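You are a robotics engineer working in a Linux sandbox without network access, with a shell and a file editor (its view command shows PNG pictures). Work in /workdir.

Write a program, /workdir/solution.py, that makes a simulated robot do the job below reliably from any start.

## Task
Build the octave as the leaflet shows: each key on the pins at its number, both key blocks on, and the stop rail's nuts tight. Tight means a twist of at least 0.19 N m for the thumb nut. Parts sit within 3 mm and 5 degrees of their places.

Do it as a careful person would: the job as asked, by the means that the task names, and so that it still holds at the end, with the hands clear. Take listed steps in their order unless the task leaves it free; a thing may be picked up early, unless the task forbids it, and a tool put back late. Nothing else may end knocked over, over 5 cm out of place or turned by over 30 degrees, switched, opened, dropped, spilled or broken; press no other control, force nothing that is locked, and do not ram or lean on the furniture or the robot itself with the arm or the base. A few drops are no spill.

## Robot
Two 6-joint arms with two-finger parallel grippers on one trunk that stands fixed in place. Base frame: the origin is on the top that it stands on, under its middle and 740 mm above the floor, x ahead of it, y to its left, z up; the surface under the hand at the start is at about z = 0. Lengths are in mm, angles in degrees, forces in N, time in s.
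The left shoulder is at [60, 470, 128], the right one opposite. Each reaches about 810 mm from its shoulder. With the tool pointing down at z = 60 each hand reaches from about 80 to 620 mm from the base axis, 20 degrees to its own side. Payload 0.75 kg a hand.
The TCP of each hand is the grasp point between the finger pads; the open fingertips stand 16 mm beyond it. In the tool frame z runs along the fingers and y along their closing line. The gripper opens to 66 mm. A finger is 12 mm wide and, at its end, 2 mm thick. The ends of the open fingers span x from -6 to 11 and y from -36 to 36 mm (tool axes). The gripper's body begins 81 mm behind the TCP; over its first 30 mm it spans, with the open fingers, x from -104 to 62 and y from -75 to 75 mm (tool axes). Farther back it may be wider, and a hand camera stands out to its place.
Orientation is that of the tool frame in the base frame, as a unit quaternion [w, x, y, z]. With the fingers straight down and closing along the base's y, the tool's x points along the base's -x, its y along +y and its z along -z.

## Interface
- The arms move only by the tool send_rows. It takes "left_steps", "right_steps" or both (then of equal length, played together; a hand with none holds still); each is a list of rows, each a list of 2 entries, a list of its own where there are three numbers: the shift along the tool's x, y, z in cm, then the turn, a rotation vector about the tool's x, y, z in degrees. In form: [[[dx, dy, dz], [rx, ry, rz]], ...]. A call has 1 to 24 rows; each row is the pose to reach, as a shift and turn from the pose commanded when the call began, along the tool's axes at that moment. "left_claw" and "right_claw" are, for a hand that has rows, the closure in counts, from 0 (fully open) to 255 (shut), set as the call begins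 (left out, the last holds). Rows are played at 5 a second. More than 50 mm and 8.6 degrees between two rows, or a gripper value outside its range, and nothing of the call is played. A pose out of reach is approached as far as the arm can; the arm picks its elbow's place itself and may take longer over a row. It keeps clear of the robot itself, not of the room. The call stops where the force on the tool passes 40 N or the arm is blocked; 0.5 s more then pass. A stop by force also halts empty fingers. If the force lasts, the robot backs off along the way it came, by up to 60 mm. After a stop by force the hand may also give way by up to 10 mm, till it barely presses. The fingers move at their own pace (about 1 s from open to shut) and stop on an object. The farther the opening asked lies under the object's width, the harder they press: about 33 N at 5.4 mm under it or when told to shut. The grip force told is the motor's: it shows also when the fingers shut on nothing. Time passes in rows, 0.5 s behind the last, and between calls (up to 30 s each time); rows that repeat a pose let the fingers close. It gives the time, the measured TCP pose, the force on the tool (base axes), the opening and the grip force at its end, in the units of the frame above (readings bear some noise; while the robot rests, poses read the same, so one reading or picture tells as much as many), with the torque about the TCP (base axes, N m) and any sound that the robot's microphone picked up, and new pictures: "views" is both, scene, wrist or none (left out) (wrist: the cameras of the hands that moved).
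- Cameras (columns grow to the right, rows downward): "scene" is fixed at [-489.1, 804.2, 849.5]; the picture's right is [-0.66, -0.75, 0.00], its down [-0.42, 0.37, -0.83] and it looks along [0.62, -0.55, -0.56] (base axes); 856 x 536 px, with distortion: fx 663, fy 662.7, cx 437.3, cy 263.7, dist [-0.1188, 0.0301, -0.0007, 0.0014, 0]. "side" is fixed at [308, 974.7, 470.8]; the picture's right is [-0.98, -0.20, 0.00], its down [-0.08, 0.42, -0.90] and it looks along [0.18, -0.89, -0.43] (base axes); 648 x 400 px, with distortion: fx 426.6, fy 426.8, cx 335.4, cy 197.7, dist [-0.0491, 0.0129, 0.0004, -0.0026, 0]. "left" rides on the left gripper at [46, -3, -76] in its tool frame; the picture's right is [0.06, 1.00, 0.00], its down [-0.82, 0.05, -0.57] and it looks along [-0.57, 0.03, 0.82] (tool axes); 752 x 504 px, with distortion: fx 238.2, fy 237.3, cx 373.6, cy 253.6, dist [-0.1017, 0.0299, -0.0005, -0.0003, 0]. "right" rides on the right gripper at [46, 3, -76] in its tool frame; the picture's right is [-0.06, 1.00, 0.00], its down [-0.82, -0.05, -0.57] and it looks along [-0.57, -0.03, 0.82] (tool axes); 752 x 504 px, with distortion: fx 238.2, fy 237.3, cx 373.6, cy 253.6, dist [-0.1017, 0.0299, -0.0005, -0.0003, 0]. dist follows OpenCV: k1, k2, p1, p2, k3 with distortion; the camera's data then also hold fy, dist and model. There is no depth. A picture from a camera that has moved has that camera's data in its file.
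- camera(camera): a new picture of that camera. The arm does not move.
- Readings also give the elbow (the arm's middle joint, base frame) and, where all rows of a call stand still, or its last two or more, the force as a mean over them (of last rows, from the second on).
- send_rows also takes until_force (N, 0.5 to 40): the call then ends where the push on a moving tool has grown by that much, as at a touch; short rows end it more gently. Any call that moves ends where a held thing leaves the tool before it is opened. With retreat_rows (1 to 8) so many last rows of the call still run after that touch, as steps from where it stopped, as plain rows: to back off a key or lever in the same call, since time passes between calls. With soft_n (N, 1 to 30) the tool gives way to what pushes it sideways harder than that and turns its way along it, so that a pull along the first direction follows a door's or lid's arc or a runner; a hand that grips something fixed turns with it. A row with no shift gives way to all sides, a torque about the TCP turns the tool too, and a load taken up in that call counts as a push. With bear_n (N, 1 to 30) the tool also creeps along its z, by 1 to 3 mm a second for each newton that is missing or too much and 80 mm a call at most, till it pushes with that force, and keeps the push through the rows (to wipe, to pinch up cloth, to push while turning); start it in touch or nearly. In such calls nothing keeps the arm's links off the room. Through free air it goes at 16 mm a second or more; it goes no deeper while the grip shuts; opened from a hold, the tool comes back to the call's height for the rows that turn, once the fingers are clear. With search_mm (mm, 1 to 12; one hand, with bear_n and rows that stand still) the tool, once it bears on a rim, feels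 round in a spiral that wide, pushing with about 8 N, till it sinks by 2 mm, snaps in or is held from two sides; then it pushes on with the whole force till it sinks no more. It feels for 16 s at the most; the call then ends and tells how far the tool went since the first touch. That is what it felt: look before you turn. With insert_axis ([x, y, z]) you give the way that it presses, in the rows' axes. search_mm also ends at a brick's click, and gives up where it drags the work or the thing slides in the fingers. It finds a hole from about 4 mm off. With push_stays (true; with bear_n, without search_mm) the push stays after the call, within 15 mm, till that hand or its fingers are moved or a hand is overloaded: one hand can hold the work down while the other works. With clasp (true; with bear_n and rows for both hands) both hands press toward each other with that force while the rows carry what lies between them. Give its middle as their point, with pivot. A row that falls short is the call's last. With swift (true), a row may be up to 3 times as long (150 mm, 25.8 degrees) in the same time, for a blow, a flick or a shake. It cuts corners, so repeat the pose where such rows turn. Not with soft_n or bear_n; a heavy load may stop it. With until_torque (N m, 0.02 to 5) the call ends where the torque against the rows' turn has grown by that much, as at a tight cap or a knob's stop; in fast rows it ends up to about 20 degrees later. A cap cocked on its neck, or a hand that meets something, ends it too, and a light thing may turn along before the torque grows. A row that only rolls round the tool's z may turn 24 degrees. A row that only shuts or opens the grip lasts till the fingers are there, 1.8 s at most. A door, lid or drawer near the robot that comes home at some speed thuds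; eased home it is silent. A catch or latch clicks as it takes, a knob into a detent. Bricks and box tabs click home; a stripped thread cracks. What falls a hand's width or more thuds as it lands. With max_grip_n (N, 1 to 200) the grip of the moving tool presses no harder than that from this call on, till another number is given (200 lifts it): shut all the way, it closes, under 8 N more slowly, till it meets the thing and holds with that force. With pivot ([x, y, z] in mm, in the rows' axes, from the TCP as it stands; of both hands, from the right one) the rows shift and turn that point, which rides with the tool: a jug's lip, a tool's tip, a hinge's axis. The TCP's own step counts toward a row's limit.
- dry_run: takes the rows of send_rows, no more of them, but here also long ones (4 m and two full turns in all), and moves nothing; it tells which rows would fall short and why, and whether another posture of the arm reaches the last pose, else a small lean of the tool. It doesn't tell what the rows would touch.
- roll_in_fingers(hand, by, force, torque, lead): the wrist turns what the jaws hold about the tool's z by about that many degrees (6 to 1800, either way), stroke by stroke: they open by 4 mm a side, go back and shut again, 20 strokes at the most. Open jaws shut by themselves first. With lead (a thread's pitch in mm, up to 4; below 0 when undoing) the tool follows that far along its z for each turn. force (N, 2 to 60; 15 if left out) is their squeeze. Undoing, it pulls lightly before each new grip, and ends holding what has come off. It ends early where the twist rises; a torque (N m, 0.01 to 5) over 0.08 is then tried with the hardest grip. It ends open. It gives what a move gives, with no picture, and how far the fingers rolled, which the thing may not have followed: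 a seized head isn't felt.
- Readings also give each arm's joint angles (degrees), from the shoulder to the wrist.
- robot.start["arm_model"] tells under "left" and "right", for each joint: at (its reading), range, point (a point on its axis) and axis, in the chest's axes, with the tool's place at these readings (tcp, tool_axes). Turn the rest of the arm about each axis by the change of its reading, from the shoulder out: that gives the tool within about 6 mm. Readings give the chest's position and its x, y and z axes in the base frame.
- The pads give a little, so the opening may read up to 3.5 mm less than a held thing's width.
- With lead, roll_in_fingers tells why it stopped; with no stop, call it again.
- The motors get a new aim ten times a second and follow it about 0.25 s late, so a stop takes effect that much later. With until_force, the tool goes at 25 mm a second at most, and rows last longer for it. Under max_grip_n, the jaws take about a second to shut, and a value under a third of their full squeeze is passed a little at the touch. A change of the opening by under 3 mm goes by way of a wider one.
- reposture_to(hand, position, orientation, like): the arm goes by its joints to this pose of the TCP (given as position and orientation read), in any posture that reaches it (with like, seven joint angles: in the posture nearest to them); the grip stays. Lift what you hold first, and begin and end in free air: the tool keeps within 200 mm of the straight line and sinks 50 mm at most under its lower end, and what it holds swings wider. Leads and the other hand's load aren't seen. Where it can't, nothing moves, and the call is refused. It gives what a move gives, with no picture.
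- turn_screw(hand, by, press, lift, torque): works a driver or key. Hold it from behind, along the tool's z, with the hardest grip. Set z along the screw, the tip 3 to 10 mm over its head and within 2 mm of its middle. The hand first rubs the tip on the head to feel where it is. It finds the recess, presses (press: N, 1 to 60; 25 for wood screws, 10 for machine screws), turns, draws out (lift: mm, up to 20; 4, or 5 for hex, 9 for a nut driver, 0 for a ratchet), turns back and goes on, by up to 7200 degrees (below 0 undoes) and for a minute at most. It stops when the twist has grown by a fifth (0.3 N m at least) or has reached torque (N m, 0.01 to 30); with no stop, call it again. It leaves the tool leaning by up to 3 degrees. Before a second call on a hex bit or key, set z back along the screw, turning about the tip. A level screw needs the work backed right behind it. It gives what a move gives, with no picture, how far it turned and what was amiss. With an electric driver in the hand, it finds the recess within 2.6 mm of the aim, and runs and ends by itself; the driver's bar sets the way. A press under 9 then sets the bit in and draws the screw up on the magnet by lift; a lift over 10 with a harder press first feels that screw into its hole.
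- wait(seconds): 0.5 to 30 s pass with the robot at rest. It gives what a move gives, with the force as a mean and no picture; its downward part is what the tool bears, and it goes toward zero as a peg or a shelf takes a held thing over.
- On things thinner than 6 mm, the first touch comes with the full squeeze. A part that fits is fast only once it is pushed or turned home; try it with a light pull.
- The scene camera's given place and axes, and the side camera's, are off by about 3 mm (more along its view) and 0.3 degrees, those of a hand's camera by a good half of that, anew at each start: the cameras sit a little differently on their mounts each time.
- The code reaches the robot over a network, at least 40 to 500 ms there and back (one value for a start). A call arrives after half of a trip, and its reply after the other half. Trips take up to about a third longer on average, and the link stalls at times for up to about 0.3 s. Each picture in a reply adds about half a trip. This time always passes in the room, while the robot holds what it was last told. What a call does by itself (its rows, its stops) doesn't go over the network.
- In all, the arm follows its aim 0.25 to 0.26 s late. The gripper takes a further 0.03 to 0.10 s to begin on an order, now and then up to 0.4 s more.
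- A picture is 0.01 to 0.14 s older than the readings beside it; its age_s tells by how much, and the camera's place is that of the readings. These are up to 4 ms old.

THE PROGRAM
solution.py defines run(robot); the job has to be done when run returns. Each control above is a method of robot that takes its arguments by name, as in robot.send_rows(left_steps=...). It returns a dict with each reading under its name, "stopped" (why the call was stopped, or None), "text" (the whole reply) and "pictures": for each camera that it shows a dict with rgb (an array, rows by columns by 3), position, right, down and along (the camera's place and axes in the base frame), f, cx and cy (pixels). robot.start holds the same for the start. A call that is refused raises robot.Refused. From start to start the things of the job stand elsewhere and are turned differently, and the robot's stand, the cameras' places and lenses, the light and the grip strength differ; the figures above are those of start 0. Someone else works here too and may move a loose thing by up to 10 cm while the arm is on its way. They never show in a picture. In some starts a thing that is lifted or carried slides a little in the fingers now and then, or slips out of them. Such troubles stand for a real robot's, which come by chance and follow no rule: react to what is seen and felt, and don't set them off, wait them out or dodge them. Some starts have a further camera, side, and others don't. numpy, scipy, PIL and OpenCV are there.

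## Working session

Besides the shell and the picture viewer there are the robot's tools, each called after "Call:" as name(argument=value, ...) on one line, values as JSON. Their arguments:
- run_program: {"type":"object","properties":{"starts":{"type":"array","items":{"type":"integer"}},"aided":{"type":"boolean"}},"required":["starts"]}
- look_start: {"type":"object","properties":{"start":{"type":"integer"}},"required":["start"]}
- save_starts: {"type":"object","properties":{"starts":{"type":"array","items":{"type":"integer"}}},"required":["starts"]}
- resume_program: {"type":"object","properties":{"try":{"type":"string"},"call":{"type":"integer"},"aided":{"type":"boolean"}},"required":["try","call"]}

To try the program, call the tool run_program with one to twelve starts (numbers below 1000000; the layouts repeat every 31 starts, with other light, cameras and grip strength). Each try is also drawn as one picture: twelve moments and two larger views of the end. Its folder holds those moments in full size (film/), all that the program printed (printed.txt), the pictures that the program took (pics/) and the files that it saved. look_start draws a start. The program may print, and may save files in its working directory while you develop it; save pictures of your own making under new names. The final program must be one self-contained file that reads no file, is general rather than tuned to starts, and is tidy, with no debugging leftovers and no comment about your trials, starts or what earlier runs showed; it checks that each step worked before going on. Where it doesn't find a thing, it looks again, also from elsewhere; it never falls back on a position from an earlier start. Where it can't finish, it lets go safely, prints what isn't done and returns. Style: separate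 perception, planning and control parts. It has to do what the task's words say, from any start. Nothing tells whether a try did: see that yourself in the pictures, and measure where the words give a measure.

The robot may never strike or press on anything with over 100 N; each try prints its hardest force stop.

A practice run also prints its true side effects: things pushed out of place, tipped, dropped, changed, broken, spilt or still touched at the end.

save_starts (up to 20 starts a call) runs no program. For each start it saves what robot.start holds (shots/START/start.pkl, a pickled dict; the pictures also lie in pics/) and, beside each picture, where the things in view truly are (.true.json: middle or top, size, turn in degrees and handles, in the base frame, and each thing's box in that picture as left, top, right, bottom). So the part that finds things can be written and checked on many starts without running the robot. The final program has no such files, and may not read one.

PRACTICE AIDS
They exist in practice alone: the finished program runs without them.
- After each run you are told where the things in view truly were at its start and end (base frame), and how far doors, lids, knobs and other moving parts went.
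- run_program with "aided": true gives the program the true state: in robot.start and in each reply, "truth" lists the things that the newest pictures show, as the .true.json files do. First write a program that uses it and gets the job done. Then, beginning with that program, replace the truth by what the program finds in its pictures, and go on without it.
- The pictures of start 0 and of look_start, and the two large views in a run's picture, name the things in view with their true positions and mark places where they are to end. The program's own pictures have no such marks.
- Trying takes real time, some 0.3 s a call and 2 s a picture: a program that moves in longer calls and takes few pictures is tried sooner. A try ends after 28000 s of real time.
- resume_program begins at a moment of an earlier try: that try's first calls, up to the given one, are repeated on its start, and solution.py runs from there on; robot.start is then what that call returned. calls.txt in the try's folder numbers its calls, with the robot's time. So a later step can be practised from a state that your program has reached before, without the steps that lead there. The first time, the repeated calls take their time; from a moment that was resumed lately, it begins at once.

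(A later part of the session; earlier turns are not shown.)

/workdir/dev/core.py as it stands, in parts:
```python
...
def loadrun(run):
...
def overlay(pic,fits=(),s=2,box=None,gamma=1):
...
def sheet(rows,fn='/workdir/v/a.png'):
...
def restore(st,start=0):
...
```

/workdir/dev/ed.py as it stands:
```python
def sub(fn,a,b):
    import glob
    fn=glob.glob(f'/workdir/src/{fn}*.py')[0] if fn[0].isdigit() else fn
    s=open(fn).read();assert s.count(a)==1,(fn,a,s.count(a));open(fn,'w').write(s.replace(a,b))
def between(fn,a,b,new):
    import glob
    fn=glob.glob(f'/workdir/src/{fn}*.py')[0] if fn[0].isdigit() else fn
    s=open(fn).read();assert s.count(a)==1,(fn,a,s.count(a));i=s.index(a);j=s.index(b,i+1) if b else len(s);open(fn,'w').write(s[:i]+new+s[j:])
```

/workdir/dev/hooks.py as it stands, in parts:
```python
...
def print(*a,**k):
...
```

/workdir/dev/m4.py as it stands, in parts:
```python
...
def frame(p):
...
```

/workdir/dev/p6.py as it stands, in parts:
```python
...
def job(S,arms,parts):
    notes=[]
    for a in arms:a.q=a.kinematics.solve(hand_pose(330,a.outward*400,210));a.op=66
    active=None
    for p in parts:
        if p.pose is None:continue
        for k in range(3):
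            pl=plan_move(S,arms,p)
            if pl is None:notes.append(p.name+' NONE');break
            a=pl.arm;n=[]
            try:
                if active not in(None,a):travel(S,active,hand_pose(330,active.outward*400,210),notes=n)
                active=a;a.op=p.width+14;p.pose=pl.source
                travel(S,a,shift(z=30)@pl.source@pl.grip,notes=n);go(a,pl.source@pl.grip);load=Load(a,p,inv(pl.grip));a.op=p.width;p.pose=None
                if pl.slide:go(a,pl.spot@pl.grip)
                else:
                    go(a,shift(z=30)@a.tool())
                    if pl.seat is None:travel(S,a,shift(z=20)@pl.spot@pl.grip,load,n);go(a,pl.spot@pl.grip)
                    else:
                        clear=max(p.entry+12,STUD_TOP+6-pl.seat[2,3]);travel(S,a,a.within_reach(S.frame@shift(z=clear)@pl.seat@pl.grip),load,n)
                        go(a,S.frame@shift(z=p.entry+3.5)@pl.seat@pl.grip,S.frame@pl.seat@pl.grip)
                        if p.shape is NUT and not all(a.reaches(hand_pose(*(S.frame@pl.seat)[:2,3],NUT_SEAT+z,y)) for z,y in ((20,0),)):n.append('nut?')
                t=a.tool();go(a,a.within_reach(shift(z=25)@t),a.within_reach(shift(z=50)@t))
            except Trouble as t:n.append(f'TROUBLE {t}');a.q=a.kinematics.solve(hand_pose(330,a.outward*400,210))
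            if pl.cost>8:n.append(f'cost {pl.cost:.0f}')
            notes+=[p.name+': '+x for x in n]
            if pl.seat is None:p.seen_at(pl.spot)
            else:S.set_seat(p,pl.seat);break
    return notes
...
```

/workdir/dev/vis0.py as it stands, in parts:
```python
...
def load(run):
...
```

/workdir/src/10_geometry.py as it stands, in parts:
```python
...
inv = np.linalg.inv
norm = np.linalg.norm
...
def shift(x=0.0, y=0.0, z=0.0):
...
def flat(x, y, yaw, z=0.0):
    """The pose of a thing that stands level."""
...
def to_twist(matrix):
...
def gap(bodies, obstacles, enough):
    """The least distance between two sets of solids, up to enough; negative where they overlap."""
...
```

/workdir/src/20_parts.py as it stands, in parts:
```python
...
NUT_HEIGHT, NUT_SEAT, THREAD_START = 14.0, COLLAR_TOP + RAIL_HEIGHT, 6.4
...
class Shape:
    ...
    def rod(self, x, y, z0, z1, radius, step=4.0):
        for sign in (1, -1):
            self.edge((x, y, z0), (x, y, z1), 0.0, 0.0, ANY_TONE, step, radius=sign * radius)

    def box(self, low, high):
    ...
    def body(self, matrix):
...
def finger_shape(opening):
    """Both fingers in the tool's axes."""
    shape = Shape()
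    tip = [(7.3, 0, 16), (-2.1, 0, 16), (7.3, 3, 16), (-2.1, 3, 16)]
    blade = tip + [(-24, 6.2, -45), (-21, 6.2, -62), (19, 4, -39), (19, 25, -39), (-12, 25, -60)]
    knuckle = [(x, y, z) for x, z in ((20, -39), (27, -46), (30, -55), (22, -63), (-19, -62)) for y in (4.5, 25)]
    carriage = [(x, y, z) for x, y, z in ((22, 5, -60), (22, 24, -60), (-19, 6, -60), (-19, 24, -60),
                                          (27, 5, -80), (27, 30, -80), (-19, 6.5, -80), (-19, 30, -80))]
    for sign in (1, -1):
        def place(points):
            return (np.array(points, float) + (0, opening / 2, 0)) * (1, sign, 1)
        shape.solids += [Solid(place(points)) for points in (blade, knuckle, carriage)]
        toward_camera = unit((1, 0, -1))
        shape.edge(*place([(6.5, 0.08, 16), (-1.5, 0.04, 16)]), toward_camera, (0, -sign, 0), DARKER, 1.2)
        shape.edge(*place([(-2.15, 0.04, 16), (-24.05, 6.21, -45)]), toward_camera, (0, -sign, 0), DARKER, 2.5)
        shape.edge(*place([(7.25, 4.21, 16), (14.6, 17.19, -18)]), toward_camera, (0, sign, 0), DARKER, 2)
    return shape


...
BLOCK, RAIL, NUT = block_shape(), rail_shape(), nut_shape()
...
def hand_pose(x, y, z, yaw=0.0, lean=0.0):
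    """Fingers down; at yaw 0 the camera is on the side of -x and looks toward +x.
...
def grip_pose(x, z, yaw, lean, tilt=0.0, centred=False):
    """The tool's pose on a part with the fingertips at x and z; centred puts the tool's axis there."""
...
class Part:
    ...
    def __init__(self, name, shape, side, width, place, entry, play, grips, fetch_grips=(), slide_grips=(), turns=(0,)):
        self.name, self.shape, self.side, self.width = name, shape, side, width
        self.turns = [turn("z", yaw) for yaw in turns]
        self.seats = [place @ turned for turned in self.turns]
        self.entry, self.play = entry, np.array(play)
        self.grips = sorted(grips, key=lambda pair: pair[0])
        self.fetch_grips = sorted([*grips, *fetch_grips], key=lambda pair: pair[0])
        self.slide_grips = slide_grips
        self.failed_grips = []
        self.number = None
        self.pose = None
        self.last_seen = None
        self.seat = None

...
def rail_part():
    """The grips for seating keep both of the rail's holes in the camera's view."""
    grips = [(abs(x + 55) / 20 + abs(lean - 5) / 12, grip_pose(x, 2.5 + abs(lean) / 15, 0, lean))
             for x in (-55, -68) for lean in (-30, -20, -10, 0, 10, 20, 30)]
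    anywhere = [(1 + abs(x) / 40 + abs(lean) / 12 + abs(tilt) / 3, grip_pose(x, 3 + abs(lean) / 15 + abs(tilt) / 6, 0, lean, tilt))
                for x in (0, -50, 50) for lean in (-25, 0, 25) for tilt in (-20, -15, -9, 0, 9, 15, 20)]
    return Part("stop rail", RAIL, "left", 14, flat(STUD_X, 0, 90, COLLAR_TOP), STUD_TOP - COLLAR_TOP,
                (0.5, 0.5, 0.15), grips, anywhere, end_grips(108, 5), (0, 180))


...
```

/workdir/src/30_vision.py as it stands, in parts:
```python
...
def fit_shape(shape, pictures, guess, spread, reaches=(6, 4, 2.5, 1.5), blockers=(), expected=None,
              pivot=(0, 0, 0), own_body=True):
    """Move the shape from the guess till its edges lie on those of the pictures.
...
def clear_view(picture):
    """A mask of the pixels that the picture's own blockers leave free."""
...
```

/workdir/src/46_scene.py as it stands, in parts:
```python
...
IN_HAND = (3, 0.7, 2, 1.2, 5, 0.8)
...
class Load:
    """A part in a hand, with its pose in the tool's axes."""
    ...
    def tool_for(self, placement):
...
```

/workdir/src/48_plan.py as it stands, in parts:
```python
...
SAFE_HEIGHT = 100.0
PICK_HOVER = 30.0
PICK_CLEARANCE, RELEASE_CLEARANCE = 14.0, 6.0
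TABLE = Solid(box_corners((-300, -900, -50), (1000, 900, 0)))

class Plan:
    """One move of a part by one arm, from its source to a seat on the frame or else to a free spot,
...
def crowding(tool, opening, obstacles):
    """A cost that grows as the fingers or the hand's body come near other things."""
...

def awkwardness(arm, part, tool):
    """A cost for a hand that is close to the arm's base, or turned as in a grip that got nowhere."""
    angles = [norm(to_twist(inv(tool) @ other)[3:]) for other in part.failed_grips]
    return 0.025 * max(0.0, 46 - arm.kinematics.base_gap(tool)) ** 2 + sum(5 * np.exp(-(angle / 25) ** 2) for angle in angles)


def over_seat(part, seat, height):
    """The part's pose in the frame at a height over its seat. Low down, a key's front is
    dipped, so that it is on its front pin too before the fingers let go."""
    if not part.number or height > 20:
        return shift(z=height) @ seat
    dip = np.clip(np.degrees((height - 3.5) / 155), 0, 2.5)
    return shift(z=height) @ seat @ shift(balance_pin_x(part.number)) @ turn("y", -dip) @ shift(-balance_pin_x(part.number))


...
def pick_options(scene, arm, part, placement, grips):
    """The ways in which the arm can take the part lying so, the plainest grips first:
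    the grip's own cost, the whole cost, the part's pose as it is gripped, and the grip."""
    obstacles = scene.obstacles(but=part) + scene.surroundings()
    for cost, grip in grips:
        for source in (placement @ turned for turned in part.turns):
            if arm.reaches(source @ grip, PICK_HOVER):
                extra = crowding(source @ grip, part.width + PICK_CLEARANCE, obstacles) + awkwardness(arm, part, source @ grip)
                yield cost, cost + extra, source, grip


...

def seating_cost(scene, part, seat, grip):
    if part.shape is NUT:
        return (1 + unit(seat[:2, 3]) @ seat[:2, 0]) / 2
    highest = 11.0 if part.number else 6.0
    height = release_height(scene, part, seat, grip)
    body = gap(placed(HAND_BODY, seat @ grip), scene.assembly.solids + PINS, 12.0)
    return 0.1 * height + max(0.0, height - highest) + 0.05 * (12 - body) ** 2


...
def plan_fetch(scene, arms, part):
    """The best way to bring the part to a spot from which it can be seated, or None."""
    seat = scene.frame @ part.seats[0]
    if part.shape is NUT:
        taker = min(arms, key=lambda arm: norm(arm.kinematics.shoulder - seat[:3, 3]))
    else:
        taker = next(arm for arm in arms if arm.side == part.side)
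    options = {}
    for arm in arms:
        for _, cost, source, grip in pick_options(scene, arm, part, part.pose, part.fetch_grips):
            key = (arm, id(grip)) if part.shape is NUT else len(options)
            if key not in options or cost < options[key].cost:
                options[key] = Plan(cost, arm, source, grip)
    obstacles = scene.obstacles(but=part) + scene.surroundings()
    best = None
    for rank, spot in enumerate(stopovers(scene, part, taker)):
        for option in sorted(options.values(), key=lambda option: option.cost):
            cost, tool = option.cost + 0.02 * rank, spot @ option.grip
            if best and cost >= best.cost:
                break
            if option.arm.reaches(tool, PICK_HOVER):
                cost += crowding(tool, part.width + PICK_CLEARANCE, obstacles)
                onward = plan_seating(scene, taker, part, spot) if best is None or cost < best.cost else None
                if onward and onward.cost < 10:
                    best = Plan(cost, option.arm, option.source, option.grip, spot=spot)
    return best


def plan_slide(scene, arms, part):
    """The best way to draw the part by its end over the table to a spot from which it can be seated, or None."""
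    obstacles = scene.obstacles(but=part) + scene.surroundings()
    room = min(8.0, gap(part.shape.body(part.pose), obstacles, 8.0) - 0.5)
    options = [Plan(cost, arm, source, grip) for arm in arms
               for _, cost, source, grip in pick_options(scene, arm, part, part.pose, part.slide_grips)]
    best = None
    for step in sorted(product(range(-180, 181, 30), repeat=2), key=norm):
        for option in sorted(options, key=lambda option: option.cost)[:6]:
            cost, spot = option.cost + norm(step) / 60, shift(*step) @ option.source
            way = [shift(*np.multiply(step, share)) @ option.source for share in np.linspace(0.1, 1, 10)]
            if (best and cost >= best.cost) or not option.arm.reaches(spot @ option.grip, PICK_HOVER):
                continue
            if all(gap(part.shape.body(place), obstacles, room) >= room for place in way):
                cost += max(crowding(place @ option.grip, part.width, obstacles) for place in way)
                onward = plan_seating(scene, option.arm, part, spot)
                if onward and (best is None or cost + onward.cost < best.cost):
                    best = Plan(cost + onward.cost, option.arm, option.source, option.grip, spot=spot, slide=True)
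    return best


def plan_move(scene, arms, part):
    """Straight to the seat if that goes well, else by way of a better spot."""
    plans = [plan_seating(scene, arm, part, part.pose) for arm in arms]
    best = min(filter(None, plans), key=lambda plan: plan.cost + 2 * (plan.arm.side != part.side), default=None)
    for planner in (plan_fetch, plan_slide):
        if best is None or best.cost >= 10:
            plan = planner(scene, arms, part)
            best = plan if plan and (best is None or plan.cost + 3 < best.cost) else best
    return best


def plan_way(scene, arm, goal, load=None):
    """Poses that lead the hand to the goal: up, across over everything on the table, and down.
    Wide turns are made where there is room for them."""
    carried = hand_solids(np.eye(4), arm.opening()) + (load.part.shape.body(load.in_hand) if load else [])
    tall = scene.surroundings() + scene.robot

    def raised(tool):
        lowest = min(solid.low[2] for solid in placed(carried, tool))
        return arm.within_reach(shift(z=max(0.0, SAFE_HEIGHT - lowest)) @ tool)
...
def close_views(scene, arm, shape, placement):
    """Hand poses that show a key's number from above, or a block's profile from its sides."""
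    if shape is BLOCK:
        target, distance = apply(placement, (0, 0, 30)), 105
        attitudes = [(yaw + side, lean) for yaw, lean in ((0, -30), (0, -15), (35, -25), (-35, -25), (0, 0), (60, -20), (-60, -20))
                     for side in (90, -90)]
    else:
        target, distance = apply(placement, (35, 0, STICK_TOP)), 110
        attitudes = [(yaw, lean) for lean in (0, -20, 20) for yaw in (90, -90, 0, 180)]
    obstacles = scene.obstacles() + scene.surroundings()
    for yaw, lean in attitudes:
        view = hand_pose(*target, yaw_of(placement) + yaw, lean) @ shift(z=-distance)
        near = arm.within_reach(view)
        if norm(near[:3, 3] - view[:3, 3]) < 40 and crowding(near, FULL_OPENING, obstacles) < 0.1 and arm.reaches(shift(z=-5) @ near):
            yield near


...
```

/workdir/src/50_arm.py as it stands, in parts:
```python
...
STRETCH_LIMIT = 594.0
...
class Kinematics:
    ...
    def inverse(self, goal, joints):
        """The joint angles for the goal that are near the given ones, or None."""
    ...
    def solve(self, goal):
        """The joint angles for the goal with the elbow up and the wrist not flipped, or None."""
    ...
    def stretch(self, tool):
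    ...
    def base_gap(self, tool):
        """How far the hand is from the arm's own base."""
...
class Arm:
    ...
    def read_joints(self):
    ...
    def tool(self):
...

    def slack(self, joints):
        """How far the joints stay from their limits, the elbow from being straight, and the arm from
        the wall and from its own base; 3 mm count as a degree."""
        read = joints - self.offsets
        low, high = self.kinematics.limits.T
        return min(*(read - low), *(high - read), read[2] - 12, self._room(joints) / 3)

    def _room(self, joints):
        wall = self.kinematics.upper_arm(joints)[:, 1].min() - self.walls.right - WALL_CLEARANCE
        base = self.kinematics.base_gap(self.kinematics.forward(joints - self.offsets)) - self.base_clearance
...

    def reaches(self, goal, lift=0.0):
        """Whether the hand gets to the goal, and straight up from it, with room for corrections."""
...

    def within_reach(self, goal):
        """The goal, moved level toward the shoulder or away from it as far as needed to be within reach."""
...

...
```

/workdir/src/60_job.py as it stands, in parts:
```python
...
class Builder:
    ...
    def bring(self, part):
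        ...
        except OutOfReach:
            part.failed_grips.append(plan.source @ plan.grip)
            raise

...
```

View /workdir/v/a.png

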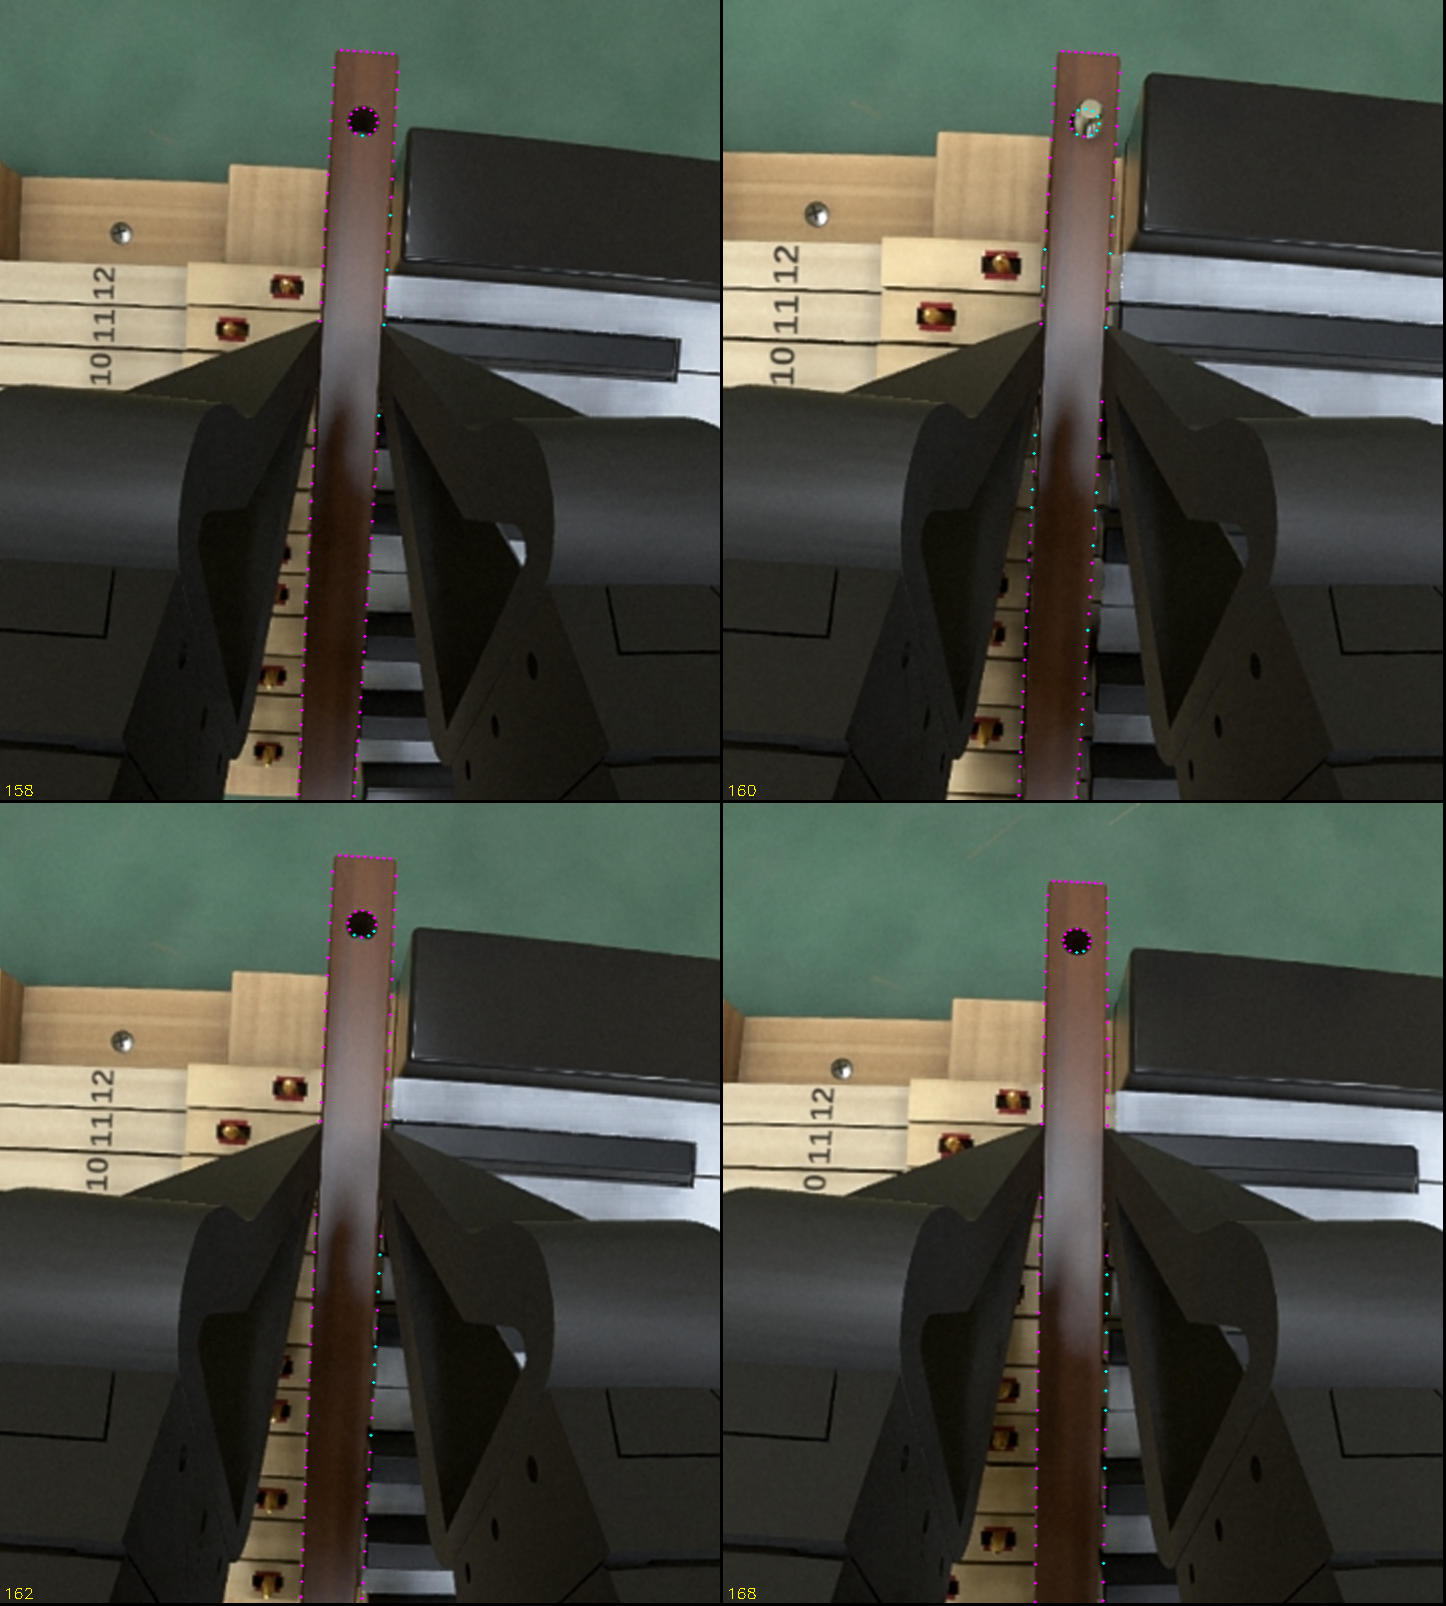

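```bash
cd /workdir/dev; cat > /tmp/t.py <<'EOF'
exec(open('/workdir/dev/core.py').read())
L,P=loadrun('017_start53')
ims=[];raw=[]
for i in (158,159,160,161,162,168):
    p=P[i];st=P[i+1].meta['state'];T=p.tool@st['load'][2]
    ims.append(overlay(p,[(RAIL,T)],5,(340,430,400,504),.7));raw.append(overlay(p,[],5,(340,430,400,504),.7))
    f=fit_shape(RAIL,[p],T,IN_HAND,(4,2.5,1.5),pivot=(-55,0,4.5));print(i,f.seen,f.share,np.sqrt(np.diag(inv(f.information+np.diag(1/np.array(IN_HAND)**2)))))
sheet([ims,raw])
EOF
python3 /tmp/t.py
```

```text
158 118 0.8104838709612058 [0.47 0.14 0.54 1.04 0.42 0.04]
159 118 0.7096774193491154 [0.54 0.14 0.64 1.06 0.55 0.05]
160 114 0.6833333333276389 [0.61 0.14 0.61 1.03 0.56 0.05]
161 113 0.7773109243632158 [0.43 0.13 0.54 1.01 0.43 0.04]
162 112 0.7838983050781025 [0.41 0.13 0.5  1.   0.39 0.04]
168 104 0.8090909090835537 [0.59 0.14 0.56 1.03 0.46 0.04]
```

View /workdir/v/a.png

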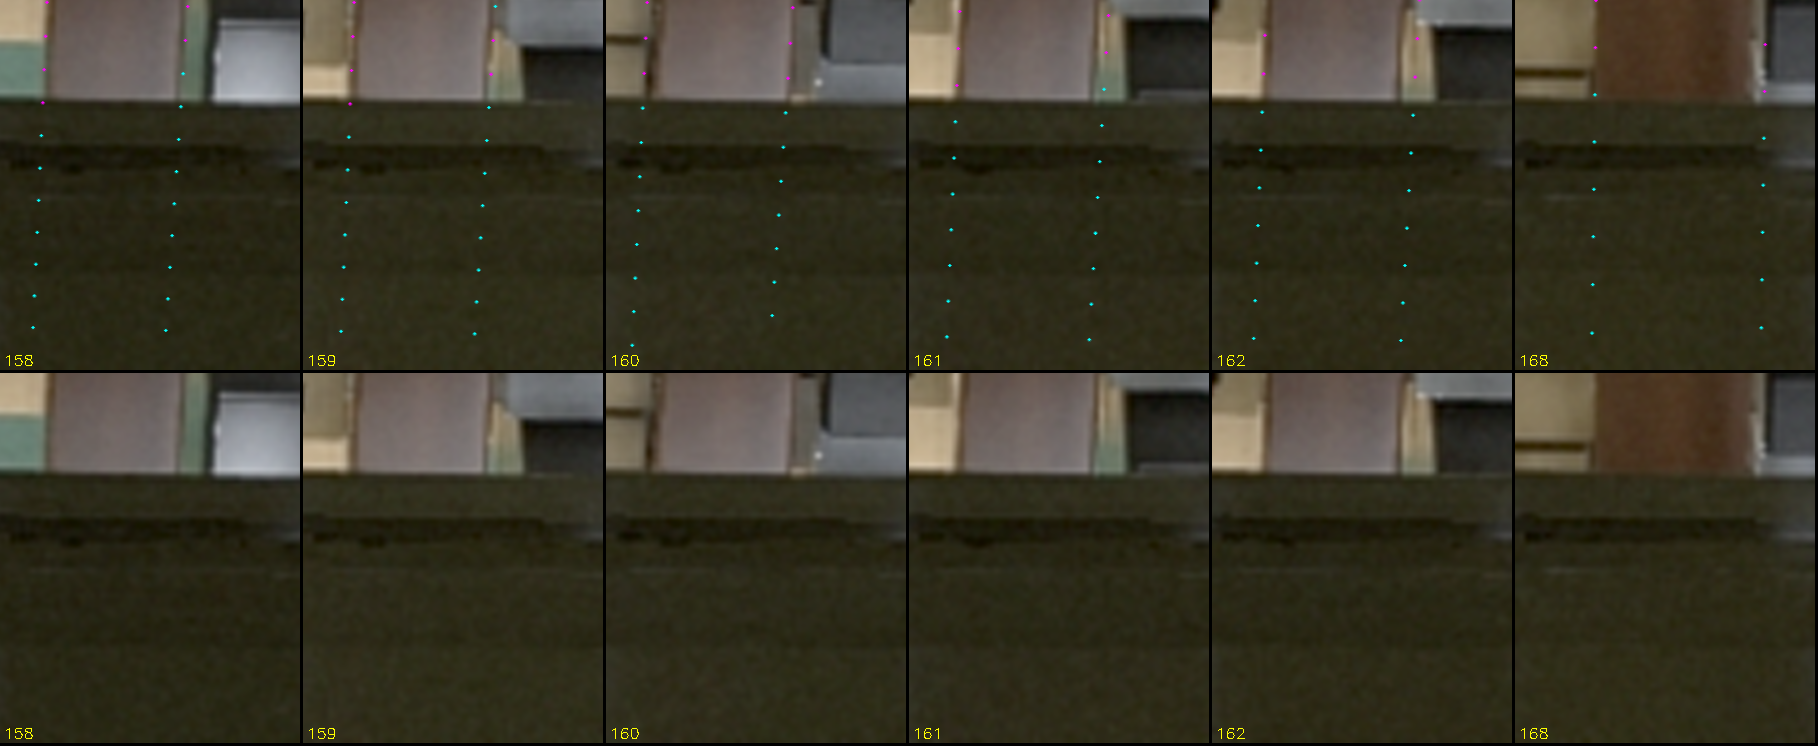

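```bash
cd /workdir; for d in runs/014_* runs/017_*; do echo -n "${d:5} "; sed -n '/===== stop rail/,/===== right thumb/p' $d/trace.txt | grep -E "plan|lowered|PRINT" | sed -e 's/.*zdir\[ *\([-0-9.]*\) .*\]., \(.\).*/L\1\2/' -e 's/.*lowered \([0-9]*\)[^ ]* \(.\).*/\1\2/' -e 's/.*PRINT.*/!/' | tr '\n' ' '; echo; done; cat > /tmp/t.py <<'EOF'
exec(open('/workdir/dev/core.py').read())
L,P=loadrun('017_start31');p=P[164];S,arms=restore(P[165].meta['state'],0);a=arms[1]
a.read_joints=lambda:p.source[1];a.opening=lambda:24
st=P[165].meta['state'];load=Load(a,S.parts[st['load'][1]],st['load'][2])
goal=load.tool_for(flat(270,-240,-135,20));print(S.walls.right,a.read_joints().round(),a.offsets,a.kinematics.solve(goal).round(),goal[:3,:3])
q=a.kinematics.solve(goal)
for h in range(0,121,20):
    k=a.kinematics.inverse(shift(z=h)@goal,q);w=a.within_reach(shift(z=h)@goal);k2=a.kinematics.inverse(w,q);print(h,k.round(),round(a.slack(k),1),round(a._room(k)),(w-goal)[:3,3].round(),k2.round(),a.slack(k2))
sheet([[overlay(P[163],[],1,gamma=.6),overlay(P[164],[],1,gamma=.6)]])
EOF
python3 /tmp/t.py
```

```text
014_start31 L-0.5N 15T 7T 
014_start32 L-0.5N 15F 15F 15F 15F 15F 15F 15F 15F ! L-0.5N 15F 15T 10F 10T 
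014_start35 L-0.5N 15F 15F 15F 15F 15F 15F 15F 15F ! L-0.5N 15T 7T 
014_start36 L-0.5N 15F 15F 15T 4T 
014_start37 L-0.5N 15F 15F 15F 15F 15F 15F 15F 15F ! L-0.5N 15F 15F 15F 15F 14F 14F 15F 15F ! L-0.5N 15F 15F 15F 15F 15F 15F 15F 15F ! L-0.5N 15F 15F 15F 15F 15F 15F 15T 6F 6F ! ! 
014_start39 L-0.5N 15T 6T 
014_start41 L-0.5N ! L0.5N 15F 15T 9T 
014_start42 L-0.5N ! L-0.5N 15F 15T 7T 
014_start43 L-0.17N 15F 15F 15T 6T 
014_start44 L-0.5N 15F 15T 8T 
014_start45 L-0.5N 15F 15F 15F 15F 15F 15F 15T 3T 
014_start46 L-0.5N 15T 7T 
017_start31 L-0.5N 15T 8T 
017_start32 L-0.5N 15T 10T 
017_start37 L-0.5N 15F 15F 15F 15T 9F 15F ! L-0.5N 15T 11T 
017_start41 L0.5N 15T 7T 
017_start53 L-0.5N 15T 4F ! L-0.5N 15F ! L-0.5N ! L-0.5N ! ! 
017_start74 L-0.5N 15F 15T 7T 
-590.0 [  5.  14. 112. -36.  61. -70.] [-0.44  0.17 -0.29  2.   -0.22  2.76] [  49.  -11.  149.   -9.   13. -168.] [[ 0.61  0.71  0.35]
 [ 0.61 -0.71  0.35]
 [ 0.5  -0.   -0.87]]
0 [  49.  -11.  149.   -9.   13. -168.] 4.5 16 [7. 8. 0.] [  49.   -9.  147.   -9.   13. -168.] 4.498910683935776
20 [  49.  -15.  147.   -6.   18. -170.] 0.5 1 [20. 23. 20.] [  49.   -9.  141.   -6.   18. -170.] 1.845371368090298
40 [  49.  -18.  145.   -5.   24. -172.] -3.7 -11 [26. 30. 40.] [  49.  -11.  138.   -5.   23. -172.] 0.4551048781613076
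60 [  49.  -21.  143.   -4.   29. -173.] -7.2 -22 [39. 45. 60.] [  49.   -9.  132.   -4.   28. -173.] -0.43213584689200957
80 [  49.  -24.  140.   -4.   34. -173.] -10.1 -30 [46. 53. 80.] [  49.  -10.  128.   -4.   32. -173.] -1.051603098949471
100 [  49.  -26.  137.   -3.   38. -174.] -12.3 -37 [ 52.  60. 100.] [  49.  -10.  123.   -3.   37. -174.] -1.5205437659406584
120 [  49.  -27.  134.   -3.   43. -174.] -14.1 -42 [ 59.  68. 120.] [  49.   -9.  119.   -3.   41. -174.] -1.8939489946774586
```

View /workdir/v/a.png

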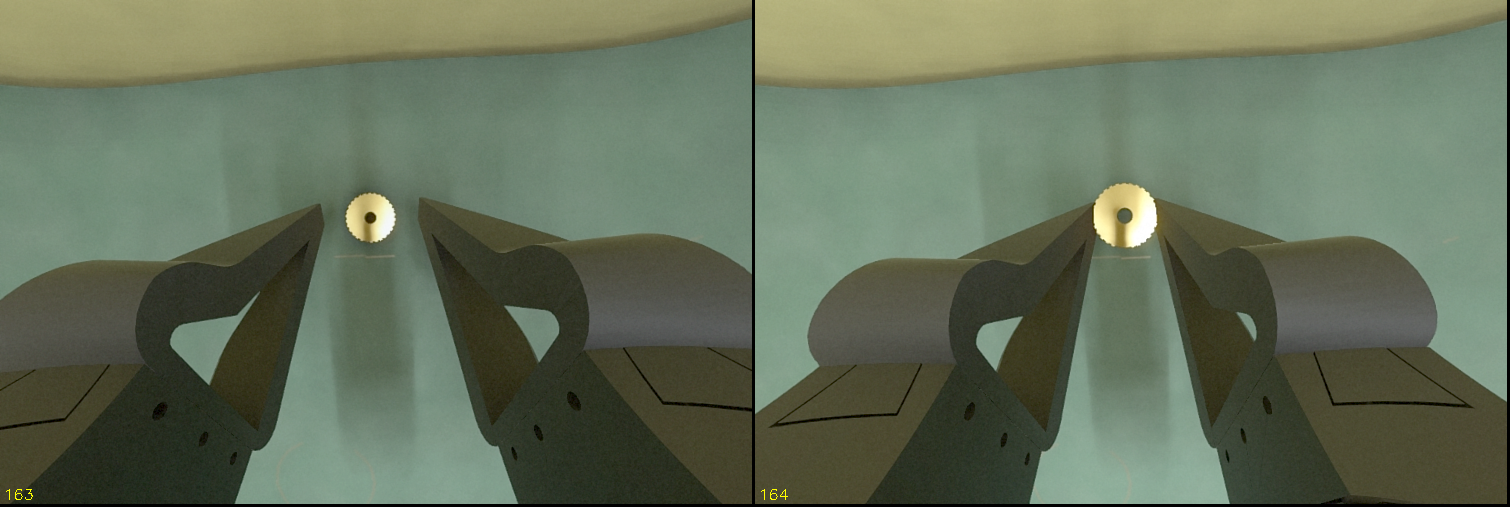

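```bash
cd /workdir; cat > /tmp/e.py <<'EOF'
exec(open('dev/ed.py').read())
between('50','''    def slack(self, joints):''','''    def _room''','''    def slack(self, joints):
        """How far the joints stay from their limits, elbow and wrist from being straight, and the arm
        from the wall and from its own base; 3 mm count as a degree."""
        read = joints - self.offsets
        low, high = self.kinematics.limits.T
        return min(*(read - low), *(high - read), read[2] - 12, read[4] - 10, self._room(joints) / 3)

''')
between('50','''    def reaches(self, goal, lift=0.0):''','''    def within_reach''','''    def ease(self, goal, lift=0.0):
        """The least slack at the goal and so far above it; 0 if the hand does not get there."""
        lifted = shift(z=lift) @ goal
        low = self.kinematics.solve(goal) if self.kinematics.stretch(lifted) <= STRETCH_LIMIT else None
        high = None if low is None else self.kinematics.inverse(lifted, low)
        return 0.0 if high is None else min(self.slack(low), self.slack(high) + 1)

''')
between('48','''def awkwardness(''','''def over_seat''','''def strain(arm, part, tool, lift):
    """A cost for a pose near the arm's limits or like one from which the part got nowhere;
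    infinite if the arm has no room for corrections there."""
    ease = arm.ease(tool, lift)
    if ease <= LEAST_EASE:
        return np.inf
    likeness = sum(np.exp(-norm(to_twist(inv(tool) @ other) / (60, 60, 60, 25, 25, 25)) ** 2) for other in part.dead_ends)
    return 0.04 * max(0.0, 10 - ease) ** 2 + 0.015 * max(0.0, 46 - arm.kinematics.base_gap(tool)) ** 2 + 4 * likeness


''')
sub('48','''PICK_HOVER = 30.0
''','''PICK_HOVER = 30.0
LEAST_EASE = 4.0
''')
between('48','''            if arm.reaches(source @ grip, PICK_HOVER):''','''def seating_cost''','''            extra = strain(arm, part, source @ grip, PICK_HOVER)
            if extra < np.inf:
                yield cost, cost + extra + crowding(source @ grip, part.width + PICK_CLEARANCE, obstacles), source, grip


def cheaper(cost, plan):
    return cost < (plan.cost if plan else np.inf)


def plan_seating(scene, arm, part, placement):
    """The best way for this arm to bring the part lying so to its seat, or None."""
    best = None
    for least, cost, source, grip in pick_options(scene, arm, part, placement, part.grips):
        if not cheaper(least, best):
            break
        for seat in part.seats if cheaper(cost, best) else ():
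            total = cost + strain(arm, part, scene.frame @ seat @ grip, part.entry + 10)
            total += seating_cost(scene, part, seat, grip) if cheaper(total, best) else 0.0
            if cheaper(total, best):
                best = Plan(total, arm, source, grip, seat=seat)
    return best


''')
between('48','''            if best and cost >= best.cost:
                break
            if option.arm.reaches(tool, PICK_HOVER):''','''def plan_slide''','''            if not cheaper(cost, best):
                break
            cost += strain(option.arm, part, tool, PICK_HOVER)
            cost += crowding(tool, part.width + PICK_CLEARANCE, obstacles) if cheaper(cost, best) else 0.0
            onward = plan_seating(scene, taker, part, spot) if cheaper(cost, best) else None
            if onward and onward.cost < 10:
                best = Plan(cost, option.arm, option.source, option.grip, spot=spot)
    return best


''')
between('48','''            way = [shift(*np.multiply''','''def plan_way''','''            way = [shift(*np.multiply(step, share)) @ option.source for share in np.linspace(0.1, 1, 10)]
            cost += strain(option.arm, part, spot @ option.grip, PICK_HOVER) if cheaper(cost, best) else 0.0
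            if cheaper(cost, best) and all(gap(part.shape.body(place), obstacles, room) >= room for place in way):
                cost += max(crowding(place @ option.grip, part.width, obstacles) for place in way)
                onward = plan_seating(scene, option.arm, part, spot)
                if onward and cheaper(cost + onward.cost, best):
                    best = Plan(cost + onward.cost, option.arm, option.source, option.grip, spot=spot, slide=True)
    return best


def plan_move(scene, arms, part):
    """Straight to the seat if that goes well, else by way of a better spot."""
    plans = [plan_seating(scene, arm, part, part.pose) for arm in arms]
    best = min(filter(None, plans), key=lambda plan: plan.cost + 2 * (plan.arm.side != part.side), default=None)
    for planner in (plan_fetch, plan_slide):
        if best is None or best.cost >= 10:
            plan = planner(scene, arms, part)
            best = plan if plan and cheaper(plan.cost + 3, best) else best
    return best


''')
sub('48','''and arm.reaches(shift(z=-5) @ near):''','''and arm.ease(shift(z=-5) @ near) > LEAST_EASE:''')
sub('20','self.failed_grips = []','self.dead_ends = []')
sub('60','''            part.failed_grips.append(plan.source @ plan.grip)
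''','''            target = plan.spot if plan.seat is None else self.scene.frame @ plan.seat
            part.dead_ends += [plan.source @ plan.grip, target @ plan.grip]
''')
sub('20','''    grips = [(abs(x + 55) / 20 + abs(lean - 5) / 12, grip_pose(x, 2.5 + abs(lean) / 15, 0, lean))
             for x in (-55, -68) for lean in (-30, -20, -10, 0, 10, 20, 30)]''','''    grips = [(abs(x + 55) / 20 + abs(lean + 10) / 12, grip_pose(x, 2.5 + abs(lean) / 15, 0, lean))
             for x in (-55, -68) for lean in (-34, -28, -20, -10, 0)]''')
sub('dev/p6.py',"""                        if p.shape is NUT and not all(a.reaches(hand_pose(*(S.frame@pl.seat)[:2,3],NUT_SEAT+z,y)) for z,y in ((20,0),)):n.append('nut?')\n""","")
EOF
python3 /tmp/e.py; grep -n "reaches(" src/*.py; cd dev; (python3 p5.py $(seq 0 15) > /tmp/a.txt 2>&1 &); python3 p5.py $(seq 16 30) > /tmp/b.txt 2>&1; sleep 20; cat /tmp/a.txt /tmp/b.txt | grep -v -E "^[0-9]+ [0-9]+s $"
python3 - <<'EOF'
import pickle,glob,numpy as np
for f in sorted(glob.glob('/workdir/shots/*/start.pkl'))[:31]:
    s=pickle.load(open(f,'rb'));d=s['pictures']['left']
    w,x,y,z=s['left_orientation']
    from scipy.spatial.transform import Rotation as R
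    Rm=R.from_quat([x,y,z,w]).as_matrix();al=Rm.T@np.array(d['along']);p=Rm.T@(np.array(d['position'])-s['left_position'])
    a=np.degrees(np.arctan2(-al[0],al[2]));H=d['rgb'].shape[0]
    print(round(a),round(a+np.degrees(np.arctan((H-d['cy'])/d['f']))),round(a-np.degrees(np.arctan(d['cy']/d['f']))),p.round().astype(int).tolist(),end=' | ')
EOF
```

```text
1 1s right k:r c6.7 x12 y180 l-20
9 1s right k:r c4.7 x18 y-0 l10
10 1s right k:r c5.4 x-24 y180 l30
16 0s stop ra:l c9.0 x-68 y180 l10 t0
17 1s stop ra:l c6.0 x0 y-180 l0 t-15 ->[270. 210.] -177
19 1s stop ra:l c6.0 x0 y-180 l0 t-15 ->[270. 210.] 178
22 12s left ke:l c6.0 x64 y180 l-40 DRAG->[257. 499.] 100 (12s)
27 1s right k:r c5.6 x18 y-0 l20
35 82 -12 [47, -3, -76] | 35 81 -12 [47, -3, -76] | 35 82 -12 [47, -3, -76] | 35 81 -12 [46, -3, -76] | 35 81 -12 [46, -3, -76] | 35 81 -12 [47, -2, -76] | 35 82 -12 [46, -3, -76] | 35 81 -12 [47, -3, -76] | 35 82 -12 [47, -3, -75] | 35 82 -12 [47, -3, -76] | 35 81 -12 [46, -3, -76] | 35 81 -12 [47, -3, -76] | 35 82 -12 [46, -3, -76] | 35 81 -12 [47, -3, -76] | 35 81 -12 [47, -3, -76] | 35 81 -12 [46, -3, -76] | 35 82 -12 [46, -3, -76] | 35 81 -12 [47, -3, -76] | 35 82 -12 [47, -3, -76] | 35 81 -12 [48, -3, -75] | 35 81 -12 [46, -3, -76] | 35 82 -12 [46, -3, -76] | 35 82 -12 [46, -3, -76] | 35 82 -12 [47, -3, -75] | 35 81 -12 [46, -3, -76] | 35 81 -12 [46, -3, -76] | 35 81 -12 [47, -3, -75] | 35 81 -12 [46, -3, -76] | 35 81 -12 [46, -3, -76] | 35 82 -12 [47, -3, -76] | 35 82 -12 [47, -3, -76] | 
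```

```bash
cd /workdir/dev; cat /tmp/a.txt | tail -5; cat > /tmp/t.py <<'EOF'
exec(open('/workdir/dev/core.py').read())
L,P=loadrun('017_start53');L2,Q=loadrun('017_start31')
r=[]
for p in (P[158],P[140],Q[100],Q[40]):
    im=overlay(p,[],1,gamma=.5);c=clear_view(p);e=cv2.morphologyEx(c.astype(np.uint8),cv2.MORPH_GRADIENT,np.ones((2,2)))>0;im[e]=(255,0,255);r.append(im[250:]);print(p.meta['side'],p.source[2])
sheet([r[:2],r[2:]])
EOF
python3 /tmp/t.py
```

```text
11 0s 
12 37s right k:r c8.6 x-64 y-0 l40 DRAG->[ 202. -222.] 177 (37s)
13 0s 
14 0s 
15 0s 
left 12.8
left 39.4
right 11.5
left 12.3
```

View /workdir/v/a.png

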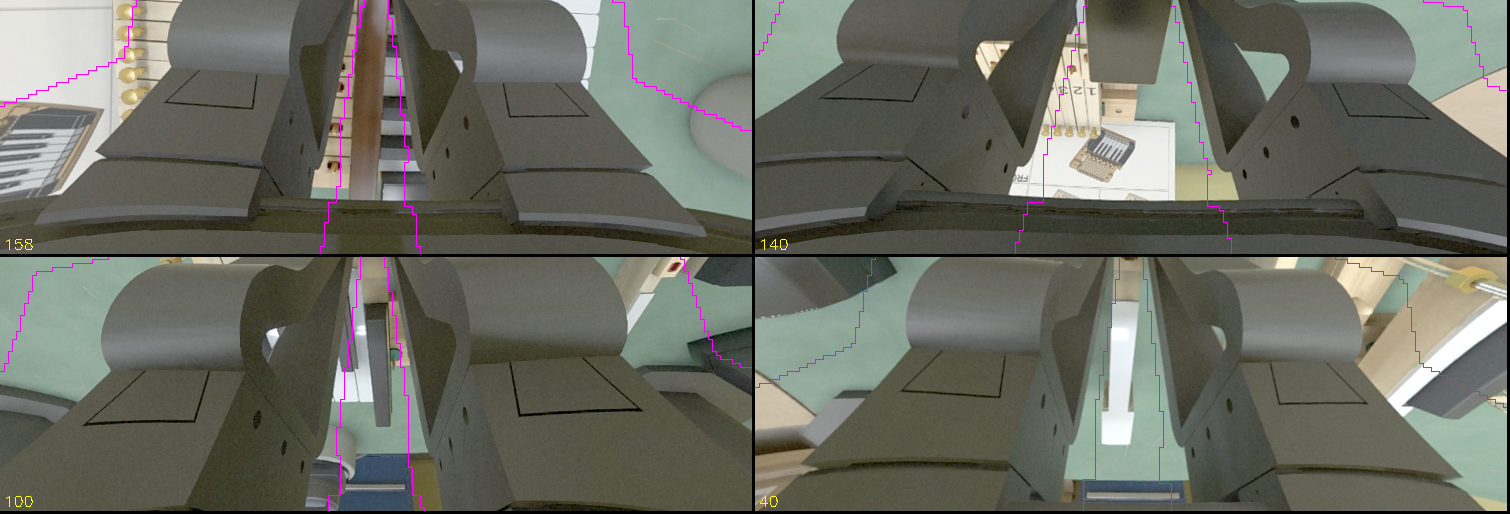

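```bash
cd /workdir/dev; cat > /tmp/t.py <<'EOF'
exec(open('/workdir/dev/core.py').read())
for run in sorted(glob.glob('/workdir/runs/01[47]*')):
    L=pickle.load(open(run+'/log.pkl','rb'));out=[]
    for side in(0,1):
        e=[e for e in L if e['kind']=='pic' and e['side']==('left','right')[side]][-1];m=e['state']['arms'][side][1];d=e['data']
        a=np.degrees(np.arctan2(-m[0,2],m[2,2]));out.append(f"{m[:3,3].round().astype(int).tolist()} tilt {a:.0f} f {d['f']:.0f} c {d['cx']:.0f},{d['cy']:.0f} k {d['dist'][0]:.2f} top {a-np.degrees(np.arctan(d['cy']/d['f'])):.0f}")
    print(run[-11:],*out)
EOF
python3 /tmp/t.py
```

```text
014_start31 [49, -4, -78] tilt 35 f 238 c 374,254 k -0.10 top -12 [46, 4, -75] tilt 35 f 238 c 374,254 k -0.10 top -11
014_start32 [46, -3, -76] tilt 35 f 238 c 374,254 k -0.10 top -12 [46, 3, -76] tilt 35 f 238 c 374,254 k -0.10 top -12
014_start35 [46, -3, -75] tilt 35 f 238 c 374,254 k -0.10 top -11 [47, 4, -79] tilt 35 f 238 c 374,254 k -0.10 top -12
014_start36 [48, -3, -77] tilt 35 f 238 c 374,254 k -0.10 top -12 [48, 4, -78] tilt 35 f 238 c 374,254 k -0.10 top -12
014_start37 [47, -2, -79] tilt 35 f 238 c 374,254 k -0.10 top -12 [48, 2, -77] tilt 35 f 238 c 374,254 k -0.10 top -12
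014_start39 [46, -2, -77] tilt 35 f 238 c 374,254 k -0.10 top -12 [46, 2, -77] tilt 35 f 238 c 374,254 k -0.10 top -12
014_start41 [46, -4, -75] tilt 35 f 238 c 374,254 k -0.10 top -12 [47, 4, -76] tilt 35 f 238 c 374,254 k -0.10 top -12
014_start42 [46, -3, -76] tilt 35 f 238 c 374,254 k -0.10 top -12 [46, 3, -76] tilt 35 f 238 c 374,254 k -0.10 top -12
014_start43 [45, -2, -76] tilt 35 f 238 c 374,254 k -0.10 top -12 [43, 3, -75] tilt 35 f 238 c 374,254 k -0.10 top -12
014_start44 [44, -2, -75] tilt 35 f 238 c 374,254 k -0.10 top -12 [46, 4, -75] tilt 35 f 238 c 374,254 k -0.10 top -12
014_start45 [46, -2, -76] tilt 35 f 238 c 374,254 k -0.10 top -12 [45, 2, -73] tilt 35 f 238 c 374,254 k -0.10 top -12
014_start46 [46, -4, -76] tilt 35 f 238 c 374,254 k -0.10 top -12 [44, 2, -75] tilt 35 f 238 c 374,254 k -0.10 top -12
017_start31 [49, -4, -78] tilt 35 f 238 c 374,254 k -0.10 top -12 [45, 4, -75] tilt 35 f 238 c 374,254 k -0.10 top -12
017_start32 [46, -3, -76] tilt 35 f 238 c 374,254 k -0.10 top -12 [46, 3, -76] tilt 35 f 238 c 374,254 k -0.10 top -12
017_start37 [47, -2, -79] tilt 35 f 238 c 374,254 k -0.10 top -12 [48, 2, -77] tilt 35 f 238 c 374,254 k -0.10 top -12
017_start41 [46, -4, -75] tilt 35 f 238 c 374,254 k -0.10 top -12 [47, 4, -76] tilt 35 f 238 c 374,254 k -0.10 top -12
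017_start53 [49, -3, -82] tilt 35 f 238 c 374,254 k -0.10 top -12 [47, 1, -76] tilt 35 f 238 c 374,254 k -0.10 top -12
017_start74 [46, -4, -76] tilt 35 f 238 c 374,254 k -0.10 top -12 [48, 3, -79] tilt 35 f 238 c 374,254 k -0.10 top -12
```

```bash
cd /workdir; cat > /tmp/e.py <<'EOF'
exec(open('dev/ed.py').read())
sub('20','''    for sign in (1, -1):
        def place(points):''','''    shape.box((-19, -55, -81), (12, 55, -72.5))
    for sign in (1, -1):
        def place(points):''')
sub('20','"""Both fingers in the tool\'s axes."""','"""Both fingers and the bar that they slide on, in the tool\'s axes."""')
EOF
python3 /tmp/e.py; cd dev; cat > /tmp/t.py <<'EOF'
exec(open('/workdir/dev/core.py').read())
L,P=loadrun('014_start43')
for t in P[113].meta['truth']:
    if 'sharp' in t['name'] and t['centre'][1]<-200:print(t)
L2,Q=loadrun('014_start42')
sheet([[overlay(P[112],[],1),overlay(P[113],[],1)],[overlay(Q[190],[],1),overlay(Q[191],[],1)]])
EOF
python3 /tmp/t.py
```

```text
{'name': 'loose sharp key', 'centre': [340.0, -355.0, 6.0], 'size': [12.0, 279.0, 38.0], 'yaw': 138.0, 'tilt': 90, 'foot_top_z': [0.0, 12.0]}
```

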